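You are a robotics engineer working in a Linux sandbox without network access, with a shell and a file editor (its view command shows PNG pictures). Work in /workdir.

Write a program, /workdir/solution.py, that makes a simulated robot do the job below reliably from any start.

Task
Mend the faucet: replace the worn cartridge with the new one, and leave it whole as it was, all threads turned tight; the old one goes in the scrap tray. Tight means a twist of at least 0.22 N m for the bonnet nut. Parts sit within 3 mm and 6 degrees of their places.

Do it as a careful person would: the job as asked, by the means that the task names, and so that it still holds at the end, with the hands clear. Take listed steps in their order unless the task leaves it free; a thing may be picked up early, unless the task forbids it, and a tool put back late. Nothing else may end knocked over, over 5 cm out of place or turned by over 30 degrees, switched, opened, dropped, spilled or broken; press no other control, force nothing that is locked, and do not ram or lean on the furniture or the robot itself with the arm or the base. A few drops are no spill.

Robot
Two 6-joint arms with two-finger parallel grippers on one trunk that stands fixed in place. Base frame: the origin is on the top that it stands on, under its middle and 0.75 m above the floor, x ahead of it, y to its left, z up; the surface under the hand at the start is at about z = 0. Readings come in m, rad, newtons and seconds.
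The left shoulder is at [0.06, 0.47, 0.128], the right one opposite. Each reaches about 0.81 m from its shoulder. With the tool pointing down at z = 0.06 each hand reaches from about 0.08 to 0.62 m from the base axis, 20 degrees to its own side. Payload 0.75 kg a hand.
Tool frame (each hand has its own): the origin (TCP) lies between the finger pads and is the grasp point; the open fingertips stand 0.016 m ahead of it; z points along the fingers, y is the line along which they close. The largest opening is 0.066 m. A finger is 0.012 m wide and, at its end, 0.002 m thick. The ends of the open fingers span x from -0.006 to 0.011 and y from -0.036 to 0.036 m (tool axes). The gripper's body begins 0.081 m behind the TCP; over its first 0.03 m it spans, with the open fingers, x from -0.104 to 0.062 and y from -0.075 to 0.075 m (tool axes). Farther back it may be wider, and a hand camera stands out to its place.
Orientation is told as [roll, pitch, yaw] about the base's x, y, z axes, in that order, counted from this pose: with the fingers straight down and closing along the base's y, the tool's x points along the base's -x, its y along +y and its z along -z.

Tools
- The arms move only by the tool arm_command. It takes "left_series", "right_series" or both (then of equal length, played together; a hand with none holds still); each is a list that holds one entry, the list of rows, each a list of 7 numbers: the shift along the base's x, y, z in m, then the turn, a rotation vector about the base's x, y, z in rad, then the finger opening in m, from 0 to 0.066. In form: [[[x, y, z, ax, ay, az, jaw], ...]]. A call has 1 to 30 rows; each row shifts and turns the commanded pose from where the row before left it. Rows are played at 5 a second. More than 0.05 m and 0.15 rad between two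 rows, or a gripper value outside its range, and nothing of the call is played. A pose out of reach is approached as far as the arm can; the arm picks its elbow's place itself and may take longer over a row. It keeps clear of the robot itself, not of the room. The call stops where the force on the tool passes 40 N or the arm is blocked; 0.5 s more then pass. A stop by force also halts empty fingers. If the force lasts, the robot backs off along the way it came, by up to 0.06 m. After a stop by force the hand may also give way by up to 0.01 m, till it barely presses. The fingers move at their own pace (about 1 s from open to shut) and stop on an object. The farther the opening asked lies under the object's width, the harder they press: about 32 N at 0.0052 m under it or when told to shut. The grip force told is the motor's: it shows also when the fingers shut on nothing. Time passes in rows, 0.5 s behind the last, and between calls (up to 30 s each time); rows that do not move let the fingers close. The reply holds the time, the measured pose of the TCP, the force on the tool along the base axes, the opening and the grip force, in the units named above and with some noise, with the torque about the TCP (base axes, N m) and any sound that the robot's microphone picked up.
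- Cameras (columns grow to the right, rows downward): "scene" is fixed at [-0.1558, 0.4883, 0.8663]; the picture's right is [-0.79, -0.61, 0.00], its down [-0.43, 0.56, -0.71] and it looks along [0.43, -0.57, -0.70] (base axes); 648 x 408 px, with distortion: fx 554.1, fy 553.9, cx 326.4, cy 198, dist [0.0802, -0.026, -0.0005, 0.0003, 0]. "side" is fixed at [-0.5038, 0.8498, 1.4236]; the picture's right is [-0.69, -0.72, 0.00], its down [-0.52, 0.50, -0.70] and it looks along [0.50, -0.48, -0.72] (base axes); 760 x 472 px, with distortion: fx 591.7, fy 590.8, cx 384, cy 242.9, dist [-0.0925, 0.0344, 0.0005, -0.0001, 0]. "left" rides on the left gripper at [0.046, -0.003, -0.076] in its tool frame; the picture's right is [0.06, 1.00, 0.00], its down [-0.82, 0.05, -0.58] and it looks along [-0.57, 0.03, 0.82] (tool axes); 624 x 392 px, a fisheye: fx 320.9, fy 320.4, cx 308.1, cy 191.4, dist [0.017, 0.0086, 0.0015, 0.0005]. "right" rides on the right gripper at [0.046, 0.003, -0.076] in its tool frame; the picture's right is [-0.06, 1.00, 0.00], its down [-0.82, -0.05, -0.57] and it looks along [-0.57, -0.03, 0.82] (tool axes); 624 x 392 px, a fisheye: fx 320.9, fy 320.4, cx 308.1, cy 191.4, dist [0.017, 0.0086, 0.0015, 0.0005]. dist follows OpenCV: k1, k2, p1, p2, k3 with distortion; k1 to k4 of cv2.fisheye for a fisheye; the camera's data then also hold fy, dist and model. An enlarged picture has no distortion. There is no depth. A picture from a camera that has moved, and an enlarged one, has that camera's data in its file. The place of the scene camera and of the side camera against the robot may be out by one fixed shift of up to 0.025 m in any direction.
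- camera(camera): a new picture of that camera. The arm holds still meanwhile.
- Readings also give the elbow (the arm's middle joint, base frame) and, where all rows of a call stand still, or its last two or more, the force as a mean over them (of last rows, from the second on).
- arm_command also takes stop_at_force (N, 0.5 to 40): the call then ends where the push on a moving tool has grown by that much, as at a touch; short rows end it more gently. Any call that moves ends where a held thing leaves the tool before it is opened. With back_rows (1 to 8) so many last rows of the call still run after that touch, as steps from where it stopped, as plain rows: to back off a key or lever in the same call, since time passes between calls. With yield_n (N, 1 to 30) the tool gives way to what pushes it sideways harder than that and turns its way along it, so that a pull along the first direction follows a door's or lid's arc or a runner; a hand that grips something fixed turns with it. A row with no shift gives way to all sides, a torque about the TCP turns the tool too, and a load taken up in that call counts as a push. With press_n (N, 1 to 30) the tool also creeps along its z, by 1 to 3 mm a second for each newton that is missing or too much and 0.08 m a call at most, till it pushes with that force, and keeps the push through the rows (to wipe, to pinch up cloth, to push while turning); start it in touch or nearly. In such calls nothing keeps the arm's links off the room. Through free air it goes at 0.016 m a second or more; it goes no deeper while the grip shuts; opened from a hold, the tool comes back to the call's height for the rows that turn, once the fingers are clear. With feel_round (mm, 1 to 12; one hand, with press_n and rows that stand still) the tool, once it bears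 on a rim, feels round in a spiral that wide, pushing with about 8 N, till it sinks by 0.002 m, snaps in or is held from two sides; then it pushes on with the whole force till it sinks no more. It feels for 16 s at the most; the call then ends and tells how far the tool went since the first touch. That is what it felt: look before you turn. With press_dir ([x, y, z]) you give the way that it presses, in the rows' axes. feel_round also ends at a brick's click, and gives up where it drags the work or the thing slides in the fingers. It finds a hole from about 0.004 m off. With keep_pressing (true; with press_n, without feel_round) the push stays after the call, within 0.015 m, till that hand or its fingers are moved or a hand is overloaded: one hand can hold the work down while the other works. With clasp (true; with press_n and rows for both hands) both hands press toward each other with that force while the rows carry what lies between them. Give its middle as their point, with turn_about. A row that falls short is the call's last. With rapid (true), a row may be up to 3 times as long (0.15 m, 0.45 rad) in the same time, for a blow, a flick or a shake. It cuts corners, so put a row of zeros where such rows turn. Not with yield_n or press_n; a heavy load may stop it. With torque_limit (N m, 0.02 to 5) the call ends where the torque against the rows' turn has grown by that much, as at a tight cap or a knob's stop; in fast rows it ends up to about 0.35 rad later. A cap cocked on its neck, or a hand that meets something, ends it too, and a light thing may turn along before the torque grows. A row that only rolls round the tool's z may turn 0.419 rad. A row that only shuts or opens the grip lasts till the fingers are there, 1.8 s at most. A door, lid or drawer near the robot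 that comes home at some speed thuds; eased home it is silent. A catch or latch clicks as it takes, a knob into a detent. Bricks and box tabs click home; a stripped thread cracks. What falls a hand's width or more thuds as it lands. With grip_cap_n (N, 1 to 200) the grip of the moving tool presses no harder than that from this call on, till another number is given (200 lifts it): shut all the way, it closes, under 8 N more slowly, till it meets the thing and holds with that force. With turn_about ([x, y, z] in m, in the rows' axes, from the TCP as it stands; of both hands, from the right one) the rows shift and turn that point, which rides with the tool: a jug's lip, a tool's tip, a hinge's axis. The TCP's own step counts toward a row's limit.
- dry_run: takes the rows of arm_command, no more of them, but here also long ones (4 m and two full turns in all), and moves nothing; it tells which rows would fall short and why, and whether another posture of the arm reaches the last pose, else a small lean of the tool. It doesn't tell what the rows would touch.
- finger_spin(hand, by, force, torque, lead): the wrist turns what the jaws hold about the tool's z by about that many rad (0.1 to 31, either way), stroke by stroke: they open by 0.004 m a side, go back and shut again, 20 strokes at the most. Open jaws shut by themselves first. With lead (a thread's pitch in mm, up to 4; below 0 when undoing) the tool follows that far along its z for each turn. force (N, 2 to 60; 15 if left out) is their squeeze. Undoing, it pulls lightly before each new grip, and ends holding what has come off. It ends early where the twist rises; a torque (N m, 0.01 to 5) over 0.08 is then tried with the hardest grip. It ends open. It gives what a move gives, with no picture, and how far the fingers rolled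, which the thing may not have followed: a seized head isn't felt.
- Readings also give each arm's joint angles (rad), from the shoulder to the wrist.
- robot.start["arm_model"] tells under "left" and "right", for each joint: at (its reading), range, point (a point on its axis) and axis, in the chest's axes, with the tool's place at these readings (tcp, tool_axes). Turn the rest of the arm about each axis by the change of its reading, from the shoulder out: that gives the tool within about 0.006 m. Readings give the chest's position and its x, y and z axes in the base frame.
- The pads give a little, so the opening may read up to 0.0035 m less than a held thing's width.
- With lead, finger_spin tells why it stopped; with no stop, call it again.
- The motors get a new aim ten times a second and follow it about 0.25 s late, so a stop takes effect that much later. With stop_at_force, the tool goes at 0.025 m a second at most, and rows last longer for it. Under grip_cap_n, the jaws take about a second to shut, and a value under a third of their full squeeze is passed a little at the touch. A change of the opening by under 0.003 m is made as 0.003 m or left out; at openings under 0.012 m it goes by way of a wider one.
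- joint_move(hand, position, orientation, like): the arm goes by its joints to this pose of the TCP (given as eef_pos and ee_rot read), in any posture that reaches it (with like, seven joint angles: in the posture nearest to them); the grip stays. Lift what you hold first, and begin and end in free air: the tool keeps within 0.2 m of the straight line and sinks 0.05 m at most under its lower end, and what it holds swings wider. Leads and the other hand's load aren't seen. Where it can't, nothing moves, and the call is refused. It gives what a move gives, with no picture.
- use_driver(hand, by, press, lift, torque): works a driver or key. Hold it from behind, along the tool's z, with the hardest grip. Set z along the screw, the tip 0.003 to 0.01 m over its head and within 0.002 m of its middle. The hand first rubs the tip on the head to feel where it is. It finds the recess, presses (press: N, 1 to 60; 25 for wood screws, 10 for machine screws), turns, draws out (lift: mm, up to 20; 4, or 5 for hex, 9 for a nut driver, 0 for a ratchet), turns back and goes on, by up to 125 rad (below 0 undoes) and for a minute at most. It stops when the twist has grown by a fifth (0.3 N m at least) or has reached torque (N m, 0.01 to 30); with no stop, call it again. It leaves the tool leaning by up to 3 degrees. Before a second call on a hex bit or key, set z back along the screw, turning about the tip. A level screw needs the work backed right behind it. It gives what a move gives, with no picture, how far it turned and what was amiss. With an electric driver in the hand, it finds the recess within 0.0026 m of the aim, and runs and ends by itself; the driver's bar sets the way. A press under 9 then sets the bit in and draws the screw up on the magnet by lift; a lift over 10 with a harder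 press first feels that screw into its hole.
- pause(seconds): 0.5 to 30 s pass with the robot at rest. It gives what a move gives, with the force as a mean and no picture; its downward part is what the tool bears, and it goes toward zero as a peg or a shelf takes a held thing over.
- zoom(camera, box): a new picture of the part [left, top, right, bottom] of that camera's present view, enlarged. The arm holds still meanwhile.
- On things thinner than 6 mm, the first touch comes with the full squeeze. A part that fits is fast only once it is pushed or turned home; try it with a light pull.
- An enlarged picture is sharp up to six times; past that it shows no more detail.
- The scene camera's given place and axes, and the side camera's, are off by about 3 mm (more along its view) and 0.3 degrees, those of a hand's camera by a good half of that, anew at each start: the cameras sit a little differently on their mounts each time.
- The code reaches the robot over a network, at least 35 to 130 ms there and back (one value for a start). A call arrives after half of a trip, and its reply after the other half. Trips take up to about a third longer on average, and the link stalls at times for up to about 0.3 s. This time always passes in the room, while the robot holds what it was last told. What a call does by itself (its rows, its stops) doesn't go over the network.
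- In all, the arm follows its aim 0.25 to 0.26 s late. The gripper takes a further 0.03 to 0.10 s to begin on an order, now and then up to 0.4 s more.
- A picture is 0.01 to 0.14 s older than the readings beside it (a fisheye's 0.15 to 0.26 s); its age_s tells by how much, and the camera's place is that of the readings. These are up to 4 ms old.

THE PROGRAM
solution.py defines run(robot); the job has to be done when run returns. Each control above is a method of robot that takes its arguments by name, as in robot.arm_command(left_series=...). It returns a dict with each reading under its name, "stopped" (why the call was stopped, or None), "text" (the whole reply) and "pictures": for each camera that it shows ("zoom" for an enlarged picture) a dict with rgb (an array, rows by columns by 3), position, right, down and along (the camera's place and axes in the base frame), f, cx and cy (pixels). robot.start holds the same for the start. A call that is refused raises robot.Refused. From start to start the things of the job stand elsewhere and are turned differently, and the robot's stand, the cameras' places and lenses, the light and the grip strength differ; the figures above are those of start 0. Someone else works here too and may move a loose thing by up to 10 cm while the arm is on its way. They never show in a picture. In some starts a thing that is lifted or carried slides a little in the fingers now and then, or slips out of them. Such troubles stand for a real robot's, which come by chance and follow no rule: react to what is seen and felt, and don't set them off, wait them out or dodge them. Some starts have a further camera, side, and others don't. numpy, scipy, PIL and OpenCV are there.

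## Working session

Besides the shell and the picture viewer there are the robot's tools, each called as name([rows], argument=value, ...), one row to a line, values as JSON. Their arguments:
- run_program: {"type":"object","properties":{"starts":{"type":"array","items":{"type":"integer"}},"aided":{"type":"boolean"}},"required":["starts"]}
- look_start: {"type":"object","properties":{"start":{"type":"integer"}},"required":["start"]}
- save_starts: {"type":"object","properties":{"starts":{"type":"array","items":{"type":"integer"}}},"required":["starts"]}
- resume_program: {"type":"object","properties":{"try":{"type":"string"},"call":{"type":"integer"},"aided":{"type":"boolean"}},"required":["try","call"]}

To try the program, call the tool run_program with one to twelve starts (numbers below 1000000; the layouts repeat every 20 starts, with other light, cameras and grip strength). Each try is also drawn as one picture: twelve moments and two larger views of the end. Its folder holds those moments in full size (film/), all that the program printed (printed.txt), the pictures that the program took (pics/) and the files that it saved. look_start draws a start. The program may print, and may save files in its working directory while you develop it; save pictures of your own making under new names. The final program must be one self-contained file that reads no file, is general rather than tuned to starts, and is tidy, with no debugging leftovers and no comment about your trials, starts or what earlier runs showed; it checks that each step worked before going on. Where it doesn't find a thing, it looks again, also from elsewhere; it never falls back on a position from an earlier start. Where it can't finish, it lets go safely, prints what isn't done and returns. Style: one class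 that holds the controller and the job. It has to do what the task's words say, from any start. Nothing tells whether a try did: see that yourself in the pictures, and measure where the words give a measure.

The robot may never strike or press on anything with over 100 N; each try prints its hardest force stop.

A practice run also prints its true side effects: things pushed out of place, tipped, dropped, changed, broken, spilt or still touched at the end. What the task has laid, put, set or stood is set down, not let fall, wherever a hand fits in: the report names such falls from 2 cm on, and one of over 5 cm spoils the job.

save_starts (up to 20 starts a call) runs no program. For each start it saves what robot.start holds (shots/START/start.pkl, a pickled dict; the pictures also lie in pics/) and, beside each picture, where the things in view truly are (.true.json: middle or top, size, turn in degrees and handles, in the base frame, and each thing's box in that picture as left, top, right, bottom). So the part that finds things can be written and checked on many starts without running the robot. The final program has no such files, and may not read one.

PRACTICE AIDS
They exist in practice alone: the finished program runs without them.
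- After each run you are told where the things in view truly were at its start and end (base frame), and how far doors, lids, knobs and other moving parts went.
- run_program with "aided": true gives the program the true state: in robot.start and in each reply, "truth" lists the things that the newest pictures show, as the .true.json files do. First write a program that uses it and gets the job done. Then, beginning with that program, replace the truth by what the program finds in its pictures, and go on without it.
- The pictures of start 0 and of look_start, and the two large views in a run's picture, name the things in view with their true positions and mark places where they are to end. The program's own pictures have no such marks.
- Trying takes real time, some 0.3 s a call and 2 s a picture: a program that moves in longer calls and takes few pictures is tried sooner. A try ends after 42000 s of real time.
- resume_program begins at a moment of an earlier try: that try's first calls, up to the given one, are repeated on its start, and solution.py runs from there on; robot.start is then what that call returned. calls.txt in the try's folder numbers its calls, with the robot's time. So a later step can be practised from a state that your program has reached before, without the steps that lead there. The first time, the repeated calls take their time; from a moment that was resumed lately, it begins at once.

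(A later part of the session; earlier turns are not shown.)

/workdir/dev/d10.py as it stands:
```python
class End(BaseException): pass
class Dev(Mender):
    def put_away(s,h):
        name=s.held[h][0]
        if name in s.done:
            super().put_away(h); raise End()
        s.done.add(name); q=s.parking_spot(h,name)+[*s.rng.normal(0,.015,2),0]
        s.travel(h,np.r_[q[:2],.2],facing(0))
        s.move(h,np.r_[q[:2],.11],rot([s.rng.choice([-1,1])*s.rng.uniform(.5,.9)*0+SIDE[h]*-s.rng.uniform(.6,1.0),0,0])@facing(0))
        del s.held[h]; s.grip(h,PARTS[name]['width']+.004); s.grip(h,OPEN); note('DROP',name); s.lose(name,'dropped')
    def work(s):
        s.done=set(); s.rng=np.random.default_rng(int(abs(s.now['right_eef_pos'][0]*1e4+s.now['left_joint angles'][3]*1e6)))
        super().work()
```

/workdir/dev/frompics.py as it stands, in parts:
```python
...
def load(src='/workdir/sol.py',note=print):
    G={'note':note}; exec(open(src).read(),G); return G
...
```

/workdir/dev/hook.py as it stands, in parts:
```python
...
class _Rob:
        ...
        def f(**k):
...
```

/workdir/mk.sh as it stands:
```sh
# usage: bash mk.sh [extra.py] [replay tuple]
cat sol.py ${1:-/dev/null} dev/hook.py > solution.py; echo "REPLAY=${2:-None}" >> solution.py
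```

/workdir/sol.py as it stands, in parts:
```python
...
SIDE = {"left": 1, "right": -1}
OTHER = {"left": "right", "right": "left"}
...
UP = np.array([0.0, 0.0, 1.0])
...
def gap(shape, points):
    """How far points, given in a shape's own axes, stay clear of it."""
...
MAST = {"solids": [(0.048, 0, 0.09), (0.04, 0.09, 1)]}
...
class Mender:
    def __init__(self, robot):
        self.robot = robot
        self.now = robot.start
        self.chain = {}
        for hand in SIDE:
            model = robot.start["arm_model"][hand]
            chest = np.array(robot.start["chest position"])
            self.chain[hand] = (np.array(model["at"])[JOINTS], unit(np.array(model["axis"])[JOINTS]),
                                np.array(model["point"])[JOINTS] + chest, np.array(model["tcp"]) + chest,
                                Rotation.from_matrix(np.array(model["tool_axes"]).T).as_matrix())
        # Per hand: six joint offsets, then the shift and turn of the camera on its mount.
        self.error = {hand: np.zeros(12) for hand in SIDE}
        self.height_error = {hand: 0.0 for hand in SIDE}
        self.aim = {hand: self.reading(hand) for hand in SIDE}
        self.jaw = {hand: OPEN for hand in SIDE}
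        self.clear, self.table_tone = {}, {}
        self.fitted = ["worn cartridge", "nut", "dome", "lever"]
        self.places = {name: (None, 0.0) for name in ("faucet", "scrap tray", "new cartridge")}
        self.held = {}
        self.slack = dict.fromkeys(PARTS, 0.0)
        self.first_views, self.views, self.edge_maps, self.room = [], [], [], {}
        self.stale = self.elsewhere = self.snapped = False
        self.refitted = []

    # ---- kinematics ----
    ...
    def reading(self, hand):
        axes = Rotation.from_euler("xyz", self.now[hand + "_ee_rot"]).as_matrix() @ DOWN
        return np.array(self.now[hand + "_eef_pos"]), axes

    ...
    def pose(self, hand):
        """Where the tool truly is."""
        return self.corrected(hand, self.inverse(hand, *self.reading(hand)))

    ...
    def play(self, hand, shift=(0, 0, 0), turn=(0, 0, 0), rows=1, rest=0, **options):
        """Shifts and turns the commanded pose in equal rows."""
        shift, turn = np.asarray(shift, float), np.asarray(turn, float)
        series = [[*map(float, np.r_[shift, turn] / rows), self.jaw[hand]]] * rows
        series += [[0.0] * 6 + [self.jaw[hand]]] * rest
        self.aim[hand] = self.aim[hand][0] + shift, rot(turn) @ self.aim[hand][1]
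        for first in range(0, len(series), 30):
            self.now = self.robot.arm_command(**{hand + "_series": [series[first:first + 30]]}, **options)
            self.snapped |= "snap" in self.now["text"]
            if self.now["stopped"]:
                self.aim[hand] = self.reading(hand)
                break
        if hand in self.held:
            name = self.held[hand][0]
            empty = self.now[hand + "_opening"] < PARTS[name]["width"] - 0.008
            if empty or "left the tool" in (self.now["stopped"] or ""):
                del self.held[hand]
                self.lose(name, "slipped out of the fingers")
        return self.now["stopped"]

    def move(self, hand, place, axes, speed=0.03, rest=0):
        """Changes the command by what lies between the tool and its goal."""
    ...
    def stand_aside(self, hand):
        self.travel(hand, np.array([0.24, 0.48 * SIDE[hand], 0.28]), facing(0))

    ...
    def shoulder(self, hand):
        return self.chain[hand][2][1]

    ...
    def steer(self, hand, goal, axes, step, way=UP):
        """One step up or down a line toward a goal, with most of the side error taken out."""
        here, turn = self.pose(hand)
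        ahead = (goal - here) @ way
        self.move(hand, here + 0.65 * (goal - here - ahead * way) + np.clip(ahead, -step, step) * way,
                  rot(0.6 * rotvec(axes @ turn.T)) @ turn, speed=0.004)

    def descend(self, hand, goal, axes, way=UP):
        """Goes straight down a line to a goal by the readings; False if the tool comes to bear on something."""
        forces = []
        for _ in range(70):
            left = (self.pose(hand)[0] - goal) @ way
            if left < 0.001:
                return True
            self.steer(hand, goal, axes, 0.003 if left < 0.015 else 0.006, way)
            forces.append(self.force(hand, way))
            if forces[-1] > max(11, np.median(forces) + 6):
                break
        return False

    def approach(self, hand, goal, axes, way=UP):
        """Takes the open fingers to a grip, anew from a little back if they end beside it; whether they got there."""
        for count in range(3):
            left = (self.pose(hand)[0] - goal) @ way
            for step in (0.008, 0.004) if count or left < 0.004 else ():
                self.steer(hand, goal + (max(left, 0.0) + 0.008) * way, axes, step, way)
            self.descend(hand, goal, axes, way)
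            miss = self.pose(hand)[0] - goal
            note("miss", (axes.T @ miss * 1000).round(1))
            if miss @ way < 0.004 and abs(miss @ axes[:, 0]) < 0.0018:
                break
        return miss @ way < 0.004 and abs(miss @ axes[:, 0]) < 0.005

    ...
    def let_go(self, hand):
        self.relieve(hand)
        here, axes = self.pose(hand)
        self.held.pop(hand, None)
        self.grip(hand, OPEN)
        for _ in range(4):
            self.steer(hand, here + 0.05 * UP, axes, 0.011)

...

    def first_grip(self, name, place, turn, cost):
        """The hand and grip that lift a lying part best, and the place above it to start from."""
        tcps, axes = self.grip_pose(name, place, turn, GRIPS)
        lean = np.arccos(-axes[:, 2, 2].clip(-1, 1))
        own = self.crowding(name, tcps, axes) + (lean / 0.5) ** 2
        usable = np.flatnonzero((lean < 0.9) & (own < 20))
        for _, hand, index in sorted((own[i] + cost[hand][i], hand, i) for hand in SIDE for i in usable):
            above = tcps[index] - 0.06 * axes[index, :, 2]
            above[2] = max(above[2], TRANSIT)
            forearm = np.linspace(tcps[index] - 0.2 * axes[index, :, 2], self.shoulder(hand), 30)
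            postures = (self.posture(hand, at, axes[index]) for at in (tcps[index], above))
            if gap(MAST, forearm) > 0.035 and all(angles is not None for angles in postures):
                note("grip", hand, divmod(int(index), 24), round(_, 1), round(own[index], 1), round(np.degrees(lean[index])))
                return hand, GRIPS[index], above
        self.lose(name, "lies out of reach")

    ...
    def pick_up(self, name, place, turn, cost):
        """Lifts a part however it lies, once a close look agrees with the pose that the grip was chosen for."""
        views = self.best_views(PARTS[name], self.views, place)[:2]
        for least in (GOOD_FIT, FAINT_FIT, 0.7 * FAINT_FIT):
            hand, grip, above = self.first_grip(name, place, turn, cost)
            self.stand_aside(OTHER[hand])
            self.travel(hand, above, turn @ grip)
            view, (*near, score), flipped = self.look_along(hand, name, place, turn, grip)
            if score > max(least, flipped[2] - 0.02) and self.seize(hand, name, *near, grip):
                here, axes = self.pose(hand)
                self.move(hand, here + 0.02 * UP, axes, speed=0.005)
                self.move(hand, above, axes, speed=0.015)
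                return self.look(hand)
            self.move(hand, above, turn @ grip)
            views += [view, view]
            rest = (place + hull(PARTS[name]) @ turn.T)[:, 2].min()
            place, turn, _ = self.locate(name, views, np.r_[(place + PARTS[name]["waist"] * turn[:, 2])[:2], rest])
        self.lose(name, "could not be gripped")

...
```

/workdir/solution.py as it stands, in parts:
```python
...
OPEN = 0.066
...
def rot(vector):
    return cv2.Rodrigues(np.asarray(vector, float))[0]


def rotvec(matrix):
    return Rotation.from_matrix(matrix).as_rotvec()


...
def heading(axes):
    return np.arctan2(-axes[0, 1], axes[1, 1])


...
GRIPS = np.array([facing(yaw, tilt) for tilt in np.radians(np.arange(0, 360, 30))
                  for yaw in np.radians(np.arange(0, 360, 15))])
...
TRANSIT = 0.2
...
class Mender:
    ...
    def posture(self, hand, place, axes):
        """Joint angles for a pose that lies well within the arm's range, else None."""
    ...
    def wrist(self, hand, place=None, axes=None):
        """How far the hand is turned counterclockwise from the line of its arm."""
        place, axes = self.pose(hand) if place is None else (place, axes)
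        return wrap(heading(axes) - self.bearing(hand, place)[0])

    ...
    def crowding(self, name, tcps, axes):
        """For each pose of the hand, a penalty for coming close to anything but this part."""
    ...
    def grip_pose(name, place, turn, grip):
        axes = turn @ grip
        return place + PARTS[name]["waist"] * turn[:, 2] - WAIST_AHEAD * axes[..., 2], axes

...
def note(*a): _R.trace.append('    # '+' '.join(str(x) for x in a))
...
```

```bash
cd /workdir && cp sol.py dev/sol_v8.py && python3 - <<'E'
s=open('sol.py').read()
def rep(a,b):
    global s
    assert s.count(a)==1,(a,s.count(a)); s=s.replace(a,b)
rep('''            for step in (0.008, 0.004) if count or left < 0.004 else ():
                self.steer(hand, goal + (max(left, 0.0) + 0.008) * way, axes, step, way)
''','''            back = goal + (max(left, 0.0) + 0.008) * way
            for step in range(7) if count or left < 0.004 else ():
                if step < 2 or (back - self.pose(hand)[0]) @ way > 0.006:
                    self.steer(hand, back, axes, 0.004 if step else 0.008, way)
''')
rep("if forces[-1] > max(11, np.median(forces) + 6):","if forces[-1] > np.clip(np.median(forces) + 6, 11, 20):")
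rep('''        self.refitted = []
''','''        self.refitted, self.tried_grips = [], []
''')
rep('''        """The hand and grip that lift a lying part best, and the place above it to start from."""
''','''        """The hand and grip that lift a lying part best, untried ones first, and the place above it to start from."""
''')
rep('''        for _, hand, index in sorted((own[i] + cost[hand][i], hand, i) for hand in SIDE for i in usable):
''','''        total = {hand: own + cost[hand] for hand in SIDE}
        for hand, tried in self.tried_grips:
            total[hand] += 6 * ((axes * tried).sum((1, 2)) > 2.6)
        for _, hand, index in sorted((total[hand][i], hand, i) for hand in SIDE for i in usable):
''')
rep('''            hand, grip, above = self.first_grip(name, place, turn, cost)
''','''            hand, grip, above = self.first_grip(name, place, turn, cost)
            self.tried_grips.append((hand, turn @ grip))
''')
rep('''                here, axes = self.pose(hand)
                self.move(hand, here + 0.02 * UP, axes, speed=0.005)
''','''                self.tried_grips.clear()
                here, axes = self.pose(hand)
                self.move(hand, here + 0.02 * UP, axes, speed=0.005)
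''')
open('sol.py','w').write(s)
E
awk 'length>120 && !/note\(/{print FILENAME": "FNR}' sol.py; cat dev/hook.py | head -60; grep -n "DROP" -A1 runs/035_start106/out.txt | head; grep -m3 -n 'stand_aside' runs/035_start106/out.txt | cut -c1-60; sed -n '/DROP/,$p' runs/035_start106/out.txt | head -8 | cut -c1-100
```

```text
import pickle as _pk, sys as _sys, io as _io, traceback as _tb, os as _os
np.set_printoptions(precision=4,suppress=True,linewidth=200)
class _Rob:
    def __init__(s,robot,replay=None):
        s._r=robot; s.Refused=robot.Refused; s.old=[]
        if replay:
            s.old=_pk.load(open(f'/workdir/runs/{replay[0]}/log.pkl','rb'))[:replay[1]+1]
        s.start=s.old[0][2] if s.old else robot.start; s.log=[('start',{},s.start)]; s.m=None
    def __getattr__(s,name):
        def f(**k):
            i=len(s.log)
            if i<len(s.old):
                assert s.old[i][0]==name,f'replay differs at {i}: {s.old[i][0]} vs {name}'
                r=s.old[i][2]
            else: r=getattr(s._r,name)(**k)
            s.log.append((name,k,r))
            if name!='camera' and name!='zoom' and s.m is not None:
                h=k.get('hand') or ('left' if 'left_series' in k else 'right'); o=s.m.now; s.m.now=r
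                p,R=s.m.pose(h); s.m.now=o; fr=_sys._getframe(1); st=[]
                while fr and len(st)<4 and fr.f_code.co_name not in('work','run'): st.append(fr.f_code.co_name); fr=fr.f_back
                x=[t for t in r['text'].split('\n') if not t.startswith(('left','right','chest','time','stops so'))]
                s.trace.append(f"{i} {h[0]} {'<'.join(st[1:])} p={(p*1000).round(1)} z={np.degrees(R[:2,2]).round(1)} yaw={np.degrees(np.arctan2(-R[0,1],R[1,1])):.1f} F={r[h+'_ft_force']} Tz={r[h+'_wrist_torque'][2]} o={r[h+'_opening']} {x or ''}")
            elif s.m is not None:
                s.trace.append(f"{i} cam {k['camera']} "+' '.join(f"|{t['name'].split()[-1] if 'cart' not in t['name'] else t['name'].split()[0]} {[round(c*1000) for c in t['centre']]} {t['yaw']:.0f} {t['tilt']}" for t in r.get('truth',[]) if 'centre' in t and t['name'] in('spare faucet','new cartridge','worn cartridge','trim dome','mixer lever','bonnet nut')))
            return r
        return f
def note(*a): _R.trace.append('    # '+' '.join(str(x) for x in a))
def run(robot):
    global _R
    _R=r=_Rob(robot,REPLAY); r.trace=[]
    m=(Dev if 'Dev' in globals() else Mender)(r); r.m=m
    try: m.work()
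    except BaseException:
        x=_tb.format_exc().split('\n'); r.trace.append('    # '+'\n'.join(x)); print(len(r.log),x[-2][:150])
    finally:
        _pk.dump(r.log,open('log.pkl','wb')); open('out.txt','w').write('\n'.join(r.trace)+'\n')
83:    # DROP lever
84-    # TROUBLE the lever dropped 
1:1 l move<travel<stand_aside p=[243.1 482.  287.2] z=[ 0.2 
2:2 r move<travel<stand_aside p=[ 239.5 -480.7  283.1] z=[-0
25:25 l roll<travel<stand_aside p=[272.9 126.5 264.1] z=[-0.
    # DROP lever
    # TROUBLE the lever dropped 
76 r move<steer<back_off p=[ 238.3 -262.3  126.2] z=[-0.2 34.6] yaw=-1.0 F=[-0.4, -0.2, -5.4] Tz=-0.
77 r move<steer<back_off p=[ 238.6 -262.6  144.5] z=[-0.  35.2] yaw=-0.1 F=[1.1, 0.0, -5.0] Tz=-0.14
78 r move<steer<back_off p=[ 240.8 -262.   164.9] z=[-0.  35.4] yaw=0.5 F=[0.9, 2.2, -4.1] Tz=-0.13 
79 r move<steer<back_off p=[ 243.4 -262.   184. ] z=[ 0.7 35.3] yaw=0.1 F=[1.4, 0.6, -4.7] Tz=-0.17 
80 r move<steer<back_off p=[ 240.1 -263.3  200.3] z=[ 0.5 35.3] yaw=0.5 F=[0.9, 1.7, -5.5] Tz=-0.13 
81 l move<travel<stand_aside p=[240.9 479.1 281.5] z=[ 0.6 -0.3] yaw=0.1 F=[0.8, -0.2, 2.6] Tz=-0.03
```

```bash
cd /workdir; sed -n 126,134p runs/035_start106/calls.txt | cut -c1-140; grep -E '^1(2[6-9]|3[0-4]) ' runs/035_start106/out.txt | cut -c1-110; python3 - <<'E'
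import pickle
L=pickle.load(open('/workdir/runs/035_start106/log.pkl','rb')); pickle.dump(L[:200],open('/workdir/runs/035_start106/log.pkl','wb'))
E
bash mk.sh dev/d10.py "('035_start106',129)"
```

```text
126 192.7 s camera
127 195.0 s arm_command
128 195.1 s camera
129 198.2 s arm_command
130 201.6 s arm_command
131 232.6 s arm_command
132 235.0 s arm_command
133 236.7 s arm_command
134 236.8 s camera
126 cam right |faucet [296, -104, 50] -114 0 |new [348, 100, 42] 136 0 |dome [323, -116, 105] -114 0 |lever [1
127 r move<survey<attempt p=[ 272.6 -127.4  266.1] z=[ 0.3 -0.9] yaw=-89.9 F=[3.7, 7.8, 2.6] Tz=-0.03 o=0.0661
128 cam right |faucet [296, -104, 50] -114 0 |new [348, 100, 42] 136 0 |dome [323, -116, 105] -114 0 |lever [1
129 r roll<travel<stand_aside p=[ 271.3 -128.5  264.9] z=[ 0.7 -0.2] yaw=3.5 F=[5.4, 10.1, 5.9] Tz=-0.01 o=0.0
130 r move<travel<stand_aside p=[ 242.3 -482.5  289.8] z=[0.3 1.4] yaw=0.3 F=[4.6, 0.0, 3.3] Tz=-0.02 o=0.0661
131 l move<travel<stand_aside p=[240.8 479.6 281. ] z=[ 0.2 -0.3] yaw=-0.0 F=[0.8, 1.1, 3.3] Tz=0.0 o=0.0661 
132 r move<travel<pick_up p=[ 175.5 -404.5  202.6] z=[-16.3  11.9] yaw=59.6 F=[0.9, -1.0, 4.2] Tz=0.08 o=0.066
133 r move<look_along<pick_up p=[ 175.1 -398.5   84.1] z=[-16.7  12.1] yaw=59.6 F=[0.8, -0.3, 3.2] Tz=0.07 o=0
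134 cam right |faucet [296, -104, 50] -114 0 |new [348, 100, 42] 136 0 |dome [323, -116, 105] -114 0 |lever [1
```

resume_program(try="035_start106", call=129, aided=true)

```text
start 106: the program ran to its end; ended at 3150 s after 2797 calls; force stops 0; side effects: none; picture: runs/036_start106/film.png
truly, at the start (base frame, m): spare faucet middle [0.296, -0.104, 0.05], turned -114.0 degrees; new cartridge middle [0.348, 0.1, 0.042], turned 136.0 degrees; trim dome middle [0.323, -0.116, 0.105], turned -114.0 degrees; mixer lever middle [0.299, -0.105, 0.144], turned -114.0 degrees; scrap tray top [0.371, -0.347, 0.004], turned -85.0 degrees; parts tray middle [0.345, 0.153, 0.005], turned -89.0 degrees; scrap tray middle [0.371, -0.347, 0.013], turned -85.0 degrees; faucet leaflet middle [0.579, -0.104, 0.133], turned -85.0 degrees
truly, at the end (base frame, m): spare faucet middle [0.296, -0.104, 0.05], turned -114.0 degrees; new cartridge middle [0.348, 0.1, 0.042], turned 136.0 degrees; trim dome middle [0.323, -0.116, 0.105], turned -114.0 degrees; mixer lever middle [0.14, -0.365, 0.015], turned 150.0 degrees; worn cartridge middle [0.323, -0.116, 0.104], turned -114.0 degrees; scrap tray top [0.371, -0.347, 0.004], turned -85.0 degrees; scrap tray middle [0.371, -0.347, 0.013], turned -85.0 degrees; orange t-shirt middle [0.436, 0.403, 0.036], its own corners (two of the hem, then the upper outer ends) [[0.44, 0.324, 0.005], [0.432, 0.396, 0.005], [0.534, 0.452, 0.005], [0.359, 0.348, 0.005]], the middle of its top edge [0.459, 0.487, 0.009], 21% lying open; washing tub middle [0.445, 0.4, 0.035], turned -90.0 degrees; parts tray middle [0.345, 0.153, 0.005], turned -89.0 degrees
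Trouble: the lever dropped.
Trouble: the lever could not be gripped.
Trouble: the lever could not be gripped.
Trouble: the lever could not be gripped.
Trouble: the lever could not be gripped.
Trouble: the lever could not be gripped.
Trouble: the lever could not be gripped.
Not done: remove the lever, remove the dome, remove the nut, remove the worn cartridge, fit the new cartridge, fit the nut, fit the dome, fit the lever
```

```bash
cd /workdir; grep -E '# (grip|miss|seize|TROUBLE|along)' runs/036_start106/out.txt | cut -c1-110 | awk '/grip /{printf "\n%s",$0;next} /miss/{m=$0;next} /seize/{printf " %s %s",m,$0;next} /along/{printf " along %s",$(NF-4) " " $(NF-5);next} {printf "\n%s",$0}' | cut -c1-200
```

```text
    # TROUBLE the lever dropped 
    # grip right (3, 8) 12.5 2.7 21 along 0.14 0.27     # miss [ -0.9  -0.1 -54.7]     # seize 0.0
    # grip right (9, 20) 12.4 2.5 21 along [ 0.0
    # grip right (3, 8) 18.2 2.3 21 along 0.12 0.26     # miss [ -1.3   0.8 -44.5]     # seize 0.0
    # TROUBLE the lever could not be gripped 
    # grip right (9, 20) 18.6 2.7 21 along 0.14 0.27     # miss [ -0.6   0.2 -49.3]     # seize 0.0
    # grip right (3, 16) 11.5 1.6 15 along 0.09 0.16
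    # grip right (9, 5) 17.5 2.9 6 along [ 0.0
    # TROUBLE the lever could not be gripped 
    # grip right (3, 8) 24.1 2.2 20 along 0.14 0.28     # miss [ -1.3  -0.8 -60.7]     # seize 0.0
    # grip right (9, 20) 24.7 2.8 20 along 0.0 0.0
    # grip right (3, 5) 25.0 6.3 25 along 0.13 0.25     # miss [-2.1  0.2 -7.8]     # seize 0.0
    # TROUBLE the lever could not be gripped 
    # grip right (9, 17) 25.0 6.2 24 along 0.15 0.21
    # grip right (9, 18) 20.6 2.3 14 along 0.05 0.18     # miss [ -5.8  13.7 -58.6]     # seize 0.0
    # grip right (6, 11) 11.1 2.2 1 along 0.11 0.12     # miss [ -0.9  -0.2 -73.5]     # seize 0.0
    # TROUBLE the lever could not be gripped 
    # grip right (3, 5) 30.6 5.9 24 along 0.1 0.28     # miss [ -1.3   0.9 -14.5]     # seize 0.0
    # grip right (3, 8) 29.6 1.7 20 along 0.13 0.31     # miss [-1.8 18.3 -8.5]     # seize 0.0
    # grip right (9, 17) 29.5 4.8 24 along 0.16 0.28     # miss [  5.3  -1.5 -25.4]     # seize 0.0
    # TROUBLE the lever could not be gripped 
    # grip right (9, 20) 29.5 1.6 19 along 0.15 0.28     # miss [  0.7  -0.3 -50.5]     # seize 0.0
    # grip right (10, 20) 15.1 4.0 39 along 0.06 0.0
    # grip right (3, 7) 21.4 0.8 5 along 0.0 0.0
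    # TROUBLE the lever could not be gripped 
```

```bash
cd /workdir; grep -E '# (grip|seize|TROUBLE|along|spot)' runs/036_start106/out.txt | sed -n 8,16p | cut -c1-420; grep -E '^[0-9]+ .*(out of reach)' runs/036_start106/out.txt | sed -E 's/.*(the arm would[^;]*|joint[^;]*).*/\1/' | sort | uniq -c | sort -rn | head -5; grep -n -B3 -A3 'along.* 0.0 0.0' runs/036_start106/out.txt | cut -c1-260 | head -9
```

```text
    # grip right (3, 8) 12.5 2.7 21
    # along [ 1.   1.1 -2.8] [0.2 1.5 0.8] 0.27 0.14 [ 0.1499 -0.3958  0.0198]
    # seize 0.0
    # spot [ 0.1546 -0.388  -0.003 ] [(31, 0.13), (31, 0.13), (56, 0.13), (70, 0.12), (84, 0.13), (65, 0.18), (127, 0.11), (121, 0.0), (173, 0.17), (158, 0.11), (122, 0.1), (146, 0.12), (92, 0.32), (92, 0.33), (60, 0.13), (100, 0.21)] 91.58068864455352 0.3306172909105603
    # grip right (9, 20) 12.4 2.5 21
    # along [-12. -12.  -5.] [ 0.  0. -0.] 0.0 0.0 [ 0.1352 -0.3999  0.027 ]
    # spot [ 0.1536 -0.3881 -0.0027] [(30, 0.11), (31, 0.13), (61, 0.14), (65, 0.18), (93, 0.14), (103, 0.13), (139, 0.12), (118, 0.14), (155, 0.12), (166, 0.13), (121, 0.11), (114, 0.15), (93, 0.31), (92, 0.33), (59, 0.13), (89, 0.27)] 91.58224633984808 0.3307594354529631
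    # grip right (3, 8) 18.2 2.3 21
    # along [ 1.5 -0.1 -3.4] [-0.2  0.6  0.8] 0.26 0.12 [ 0.1498 -0.3968  0.0208]
380-354 r move<travel<pick_up p=[ 183.1 -406.5  206.3] z=[ 26. -47.] yaw=-179.0 F=[0.0, -5.0, 2.1] Tz=0.11 o=0.0661 
381-355 r move<look_along<pick_up p=[ 183.7 -407.   198.6] z=[ 20.2 -50.1] yaw=-172.3 F=[-1.0, -2.6, 1.5] Tz=0.1 o=0.0661 
382-356 cam right |faucet [296, -104, 50] -114 0 |new [348, 100, 42] 136 0 |dome [323, -116, 105] -114 0 |lever [141, -365, 15] 151 90
383:    # along [-12. -12.  -5.] [ 0.  0. -0.] 0.0 0.0 [ 0.1352 -0.3999  0.027 ]
384-357 r move<pick_up<recover p=[ 184.  -407.6  197.6] z=[ 19.3 -50.6] yaw=-170.7 F=[-0.8, -4.8, 2.3] Tz=0.06 o=0.0661 
385-    # spot [ 0.1536 -0.3881 -0.0027] [(30, 0.11), (31, 0.13), (61, 0.14), (65, 0.18), (93, 0.14), (103, 0.13), (139, 0.12), (118, 0.14), (155, 0.12), (166, 0.13), (121, 0.11), (114, 0.15), (93, 0.31), (92, 0.33), (59, 0.13), (89, 0.27)] 91.58224633984808 0
386-    # grip right (3, 8) 18.2 2.3 21
--
914-858 r move<travel<pick_up p=[ 169.8 -375.8  199.1] z=[  8.7 -39.9] yaw=-98.6 F=[-0.6, -5.0, -1.7] Tz=0.13 o=0.0661 
```

```bash
cd /workdir; cat > dev/d11.py <<'E'
class End(BaseException): pass
exec(open('/workdir/dev/d10.py').read().replace('class Dev(','class Dev0('))
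class Dev(Dev0):
    def first_grip(s,name,place,turn,cost):
        tcps, axes = s.grip_pose(name, place, turn, GRIPS)
        lean = np.arccos(-axes[:, 2, 2].clip(-1, 1)); own = s.crowding(name, tcps, axes) + (lean / 0.5) ** 2
        hand='right'; first=True
        for tot,i in sorted((own[i]+cost[hand][i],i) for i in np.flatnonzero((lean<.9)&(own<20))):
            above = tcps[i] - 0.06 * axes[i, :, 2]; above[2] = max(above[2], TRANSIT)
            ok=[s.posture(hand,at,axes[i]) is not None for at in (tcps[i],above)]
            here,now=s.pose(hand); sw=s.wrist(hand,above,axes[i])-s.wrist(hand)
            mid=rot(sw*UP)@now
            rows=[[0,0,0,0,0,sw,OPEN],[*(above-here),*rotvec(axes[i]@mid.T),OPEN],[*(tcps[i]-above),0,0,0,OPEN]]
            r=s.robot._r.dry_run(right_series=[[list(map(float,x)) for x in rows]])
            if first: note(list(r.keys())); first=False
            note('DRY',divmod(int(i),24),round(tot,1),round(np.degrees(lean[i])),round(np.degrees(heading(axes[i]))),ok,r['text'][:330].replace('\n',' | '))
        raise End()
E
bash mk.sh dev/d11.py "('035_start106',130)"; python3 - <<'E'
s=open('/workdir/solution.py').read()
s=s.replace("exec(open('/workdir/dev/d10.py').read().replace('class Dev(','class Dev0('))",open('/workdir/dev/d10.py').read().replace('class Dev(','class Dev0('))
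open('/workdir/solution.py','w').write(s)
E
```

```text
(no output)
```

resume_program(try="035_start106", call=130, aided=true)

```text
start 106: the program ran to its end; ended at 233 s after 26 calls; force stops 0; side effects: none; picture: runs/037_start106/film.png
truly, at the start (base frame, m): spare faucet middle [0.296, -0.104, 0.05], turned -114.0 degrees; new cartridge middle [0.348, 0.1, 0.042], turned 136.0 degrees; trim dome middle [0.323, -0.116, 0.105], turned -114.0 degrees; mixer lever middle [0.299, -0.105, 0.144], turned -114.0 degrees; scrap tray top [0.371, -0.347, 0.004], turned -85.0 degrees; parts tray middle [0.345, 0.153, 0.005], turned -89.0 degrees; scrap tray middle [0.371, -0.347, 0.013], turned -85.0 degrees; faucet leaflet middle [0.579, -0.104, 0.133], turned -85.0 degrees
truly, at the end (base frame, m): spare faucet middle [0.296, -0.104, 0.05], turned -114.0 degrees; new cartridge middle [0.348, 0.1, 0.042], turned 136.0 degrees; trim dome middle [0.323, -0.116, 0.105], turned -114.0 degrees; mixer lever middle [0.141, -0.365, 0.015], turned 151.0 degrees; worn cartridge middle [0.323, -0.116, 0.104], turned -114.0 degrees; scrap tray top [0.371, -0.347, 0.004], turned -85.0 degrees; scrap tray middle [0.371, -0.347, 0.013], turned -85.0 degrees; orange t-shirt middle [0.436, 0.403, 0.036], its own corners (two of the hem, then the upper outer ends) [[0.44, 0.324, 0.005], [0.432, 0.396, 0.005], [0.534, 0.452, 0.005], [0.359, 0.348, 0.005]], the middle of its top edge [0.459, 0.487, 0.009], 21% lying open; washing tub middle [0.445, 0.4, 0.035], turned -90.0 degrees
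Trouble: the lever dropped.
131 <run_path>.End
```

```bash
cd /workdir; r=$(ls -d runs/037*); grep -E "# (DRY|\[)|Error" $r/out.txt | cut -c1-400
```

```text
    # ['stopped', 'text', 'right hand would fall short', 'truth', 'pictures']
    # DRY (3, 8) 12.5 21 60 [True, True] right hand would fall short: row 3 (row 3: the arm would meet the robot's body; short by 0.063 m and 0.0 rad; no clear posture reaches the last pose from here)
    # DRY (9, 20) 12.8 21 -120 [True, True] right hand would fall short: row 3 (row 3: the arm would meet the robot's body; short by 0.039 m and 0.0 rad; no clear posture reaches the last pose from here; it does with the tool turned by [-0.14, 0.489, 0.14] rad about the base axes)
    # DRY (3, 7) 15.4 6 59 [True, True] right hand would fall short: row 3 (row 3: the arm would meet the robot's body; short by 0.07 m and 0.0 rad; no clear posture reaches the last pose from here)
    # DRY (9, 19) 15.8 6 -121 [True, True] right hand would fall short: row 3 (row 3: the arm would meet the robot's body; short by 0.045 m and 0.0 rad; no clear posture reaches the last pose from here; it does with the tool turned by [-0.454, 0.244, 0.07] rad about the base axes)
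    # DRY (2, 8) 17.0 35 60 [True, True] right hand would fall short: row 3 (row 3: the arm would meet the robot's body; short by 0.02 m and 0.0 rad; no clear posture reaches the last pose from here; it does with the tool turned by [0.07, 0.227, -0.105] rad about the base axes)
    # DRY (10, 20) 17.0 35 -120 [True, True] every row is in reach
    # DRY (2, 7) 17.2 29 59 [True, True] every row is in reach
    # DRY (10, 19) 17.2 29 -121 [True, True] every row is in reach
    # DRY (3, 6) 19.5 9 59 [True, True] right hand would fall short: row 3 (row 3: the arm would meet the robot's body; short by 0.078 m and 0.0 rad; no clear posture reaches the last pose from here; it does with the tool turned by [-0.489, -0.157, -0.087] rad about the base axes)
    # DRY (9, 18) 19.9 9 -121 [False, False] right hand would fall short: row 3 (row 3: the arm would meet the robot's body; short by 0.054 m and 0.0 rad; no clear posture reaches the last pose from here; it does with the tool turned by [-0.227, 0.122, -0.035] rad about the base axes)
    # DRY (3, 5) 24.6 24 58 [True, True] right hand would fall short: row 3 (row 3: the arm would meet the robot's body; short by 0.075 m and 0.0 rad; no clear posture reaches the last pose from here; it does with the tool turned by [-0.209, 0.122, -0.105] rad about the base axes)
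    # DRY (9, 17) 25.1 24 -122 [True, True] right hand would fall short: row 2, 3 (row 2: joint 6 at its end (1 is at the shoulder); short by 0.121 m and 0.716 rad; no clear posture reaches the last pose from here; it does with the tool turned by [-0.209, 0.122, -0.105] rad about the base axes)
    # DRY (2, 6) 25.8 30 59 [True, True] every row is in reach
    # DRY (10, 18) 25.9 30 -121 [False, False] right hand would fall short: row 2, 3 (row 2: joint 6 at its end (1 is at the shoulder); short by 0.069 m and 0.367 rad; another posture of the arm reaches the last pose)
    # DRY (4, 7) 26.8 32 59 [False, True] right hand would fall short: row 3 (row 3: the arm would meet the robot's body; short by 0.146 m and 0.0 rad; no clear posture reaches the last pose from here)
    # DRY (8, 19) 27.3 32 -121 [False, True] right hand would fall short: row 3 (row 3: the arm would meet the robot's body; short by 0.119 m and 0.0 rad; no clear posture reaches the last pose from here)
    # DRY (3, 9) 28.0 36 60 [True, True] right hand would fall short: row 3 (row 3: the arm would meet the robot's body; short by 0.053 m and 0.0 rad; no clear posture reaches the last pose from here)
    # DRY (9, 21) 28.1 36 -120 [True, True] right hand would fall short: row 3 (row 3: the arm would meet the robot's body; short by 0.031 m and 0.0 rad; no clear posture reaches the last pose from here; it does with the tool turned by [-0.087, 0.454, 0.227] rad about the base axes)
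    # DRY (4, 6) 28.8 33 59 [False, True] right hand would fall short: row 2, 3 (row 2: joint 5 at its end (1 is at the shoulder); short by 0.012 m and 0.07 rad; no clear posture reaches the last pose from here)
    # DRY (8, 18) 29.3 33 -121 [False, False] right hand would fall short: row 3 (row 3: the arm would meet the robot's body; short by 0.153 m and 0.0 rad; no clear posture reaches the last pose from here)
    # DRY (4, 8) 29.4 37 60 [True, True] right hand would fall short: row 3 (row 3: the arm would meet the robot's body; short by 0.121 m and 0.0 rad; no clear posture reaches the last pose from here)
    # DRY (8, 20) 29.7 37 -120 [True, True] right hand would fall short: row 3 (row 3: the arm would meet the robot's body; short by 0.088 m and 0.0 rad; no clear posture reaches the last pose from here)
    # DRY (2, 5) 30.5 37 58 [True, True] every row is in reach
    # DRY (10, 17) 30.7 37 -122 [True, True] right hand would fall short: row 2, 3 (row 2: joint 6 at its end (1 is at the shoulder); short by 0.171 m and 0.977 rad; another posture of the arm reaches the last pose)
    # DRY (4, 5) 36.2 39 58 [False, False] right hand would fall short: row 2, 3 (row 2: the arm can't take that pose from this posture; short by 0.055 m and 0.384 rad; no clear posture reaches the last pose from here)
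    # DRY (8, 17) 36.6 39 -122 [False, False] right hand would fall short: row 2, 3 (row 2: joint 6 at its end (1 is at the shoulder); short by 0.057 m and 0.384 rad; no clear posture reaches the last pose from here)
```

```bash
cd /workdir && python3 - <<'E'
s=open('sol.py').read()
def rep(a,b):
    global s
    assert s.count(a)==1,(a,s.count(a)); s=s.replace(a,b)
rep('''            forearm = np.linspace(tcps[index] - 0.2 * axes[index, :, 2], self.shoulder(hand), 30)
            postures = (self.posture(hand, at, axes[index]) for at in (tcps[index], above))
            if gap(MAST, forearm) > 0.035 and all(angles is not None for angles in postures):
''','''            if self.can_go(hand, above, tcps[index], axes[index]):
''')
rep('''    def first_grip(self''','''    def can_go(self, hand, above, goal, axes):
        """Whether the arm gets to a goal from above it, within its range and clear of the robot's body."""
        if any(self.posture(hand, place, axes) is None for place in (goal, above)):
            return False
        here, turn = self.pose(hand)
        swing = (self.wrist(hand, above, axes) - self.wrist(hand)) * UP
        rows = [[0, 0, 0, *swing], [*(above - here), *rotvec(axes @ (rot(swing) @ turn).T)], [*(goal - above), 0, 0, 0]]
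        series = [[*map(float, row), OPEN] for row in rows]
        return "fall short" not in self.robot.dry_run(**{hand + "_series": [series]})["text"]

    def first_grip(self''')
rep('''            hand, grip, above = self.first_grip(name, place, turn, cost)
            self.tried_grips.append((hand, turn @ grip))
            self.stand_aside(OTHER[hand])
''','''            for hand in SIDE:
                self.stand_aside(hand)
            hand, grip, above = self.first_grip(name, place, turn, cost)
            self.tried_grips.append((hand, turn @ grip))
''')
rep('''            if self.now["stopped"]:
                self.aim[hand] = self.reading(hand)
                break
''','''            if self.now["stopped"] or "out of reach" in self.now["text"]:
                self.aim[hand] = self.reading(hand)
            if self.now["stopped"]:
                break
''')
open('sol.py','w').write(s)
h=open('dev/hook.py').read()
h=h.replace("        def f(**k):\n","        if name=='dry_run': return s._r.dry_run\n        def f(**k):\n")
open('dev/hook.py','w').write(h)
E
awk 'length>120 && !/note\(/{print FILENAME": "FNR}' sol.py; bash mk.sh dev/d10.py "('035_start106',130)"
```

```text
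(no output)
```

resume_program(try="035_start106", call=130, aided=true)

```text
start 106: the program ran to its end; ended at 358 s after 110 calls; force stops 0; side effects: none; picture: runs/038_start106/film.png
truly, at the start (base frame, m): spare faucet middle [0.296, -0.104, 0.05], turned -114.0 degrees; new cartridge middle [0.348, 0.1, 0.042], turned 136.0 degrees; trim dome middle [0.323, -0.116, 0.105], turned -114.0 degrees; mixer lever middle [0.299, -0.105, 0.144], turned -114.0 degrees; scrap tray top [0.371, -0.347, 0.004], turned -85.0 degrees; parts tray middle [0.345, 0.153, 0.005], turned -89.0 degrees; scrap tray middle [0.371, -0.347, 0.013], turned -85.0 degrees; faucet leaflet middle [0.579, -0.104, 0.133], turned -85.0 degrees
truly, at the end (base frame, m): spare faucet middle [0.296, -0.104, 0.05], turned -114.0 degrees; new cartridge middle [0.348, 0.1, 0.042], turned 136.0 degrees; trim dome middle [0.323, -0.116, 0.105], turned -114.0 degrees; mixer lever middle [0.224, -0.262, 0.018], turned -89.0 degrees; worn cartridge middle [0.323, -0.116, 0.104], turned -114.0 degrees; scrap tray top [0.371, -0.347, 0.004], turned -85.0 degrees; scrap tray middle [0.371, -0.347, 0.013], turned -85.0 degrees; orange t-shirt middle [0.436, 0.403, 0.036], its own corners (two of the hem, then the upper outer ends) [[0.44, 0.324, 0.005], [0.432, 0.396, 0.005], [0.534, 0.452, 0.005], [0.359, 0.348, 0.005]], the middle of its top edge [0.459, 0.487, 0.009], 21% lying open; parts tray middle [0.345, 0.153, 0.005], turned -89.0 degrees; washing tub middle [0.445, 0.4, 0.035], turned -90.0 degrees; faucet leaflet middle [0.579, -0.104, 0.133], turned -85.0 degrees
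Trouble: the lever dropped.
235 <run_path>.End
```

```bash
cd /workdir; r=$(ls -d runs/038*); grep -E '# (grip|miss|seize|TROUBLE|along|hold|set|lever)|Error' $r/out.txt | cut -c1-150
```

```text
    # miss [ 0.6 -0.1  0.5]
    # TROUBLE the lever dropped 
    # grip right (10, 20) 17.0 5.9 35
    # along [-0.  -0.9 -0.2] [-0.8 -0.7 -1.1] 0.29 0.09 [ 0.1499 -0.3944  0.0174]
    # miss [ 0.4 -0.  -3.6]
    # seize 0.038
    # hold lever [ 0.   1.  -1.6] [-0.2 -1.5 -0.1] 0.31
    # along [-1.5 -0.9  3.2] [-0.3 -0.5 -1. ] 0.37 0.13 [0.2825 0.0039 0.2897]
    # miss [-0.3 -0.9  0.9]
    # seize 0.0391
    # hold lever [-0.9  0.8  0.5] [-0.1 -0.7 -0.7] 0.32
    # along [ 0.7 -0.4  4.6] [-0.4 -1.  -0.3] 0.32 0.33 [0.2804 0.0142 0.2844]
    # miss [-0.  -0.  -0.8]
    # seize 0.0391
    # hold lever [-1.9 -0.   0.7] [-1.  -2.5 -0.5] 0.37
    # hold lever [ 4.2  0.1 -1.7] [-0.   2.7  0.5] 0.5
    # set [ 248.  -263.8   -1.1]
    # lever [ 247.5 -264.7   -0.6] 0.2 0.5
```

```bash
cd /workdir; cp sol.py dev/sol_v9.py; cat dev/d6.py; bash mk.sh dev/d10.py
```

```text
class End(BaseException): pass

class Dev(Mender):
    def drop(s,h):
        name=s.held[h][0]; s.done.add(name); u=s.rng.random(); p,R=s.pose(h)
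        q=s.parking_spot(h,name); f=s.places['faucet'][0]
        if u<.3: q=q+(f-q)*s.rng.uniform(.3,.9); s.travel(h,np.r_[q[:2],.2],R)
        else:
            b=s.bearing(h,q)[0]; s.travel(h,np.r_[q[:2],.2],facing(b)); l=s.rng.uniform(.5,1.5)
            s.move(h,np.r_[q[:2],.16],facing(b,l))
        del s.held[h]; s.grip(h,PARTS[name]['width']+.004); s.grip(h,OPEN); note('DROP',name,round(u,2))
        s.move(h,np.r_[s.pose(h)[0][:2],.21],facing(heading(s.pose(h)[1]))); s.lose(name,'dropped')
    def put_away(s,h):
        name=s.held[h][0]
        if name in s.done or name in('lever','new cartridge'): return super().put_away(h)
        s.drop(h)
    def put_on(s,h):
        if s.held[h][0]=='new cartridge':
            if 'new cartridge' not in s.done: s.drop(h)
        super().put_on(h)
    def fit(s,name):
        if name=='nut': raise End()
        super().fit(name)
    def work(s):
        s.done=set(); s.rng=np.random.default_rng(int(abs(s.now['right_eef_pos'][0]*1e4+s.now['left_joint angles'][3]*1e6)))
        super().work()
```

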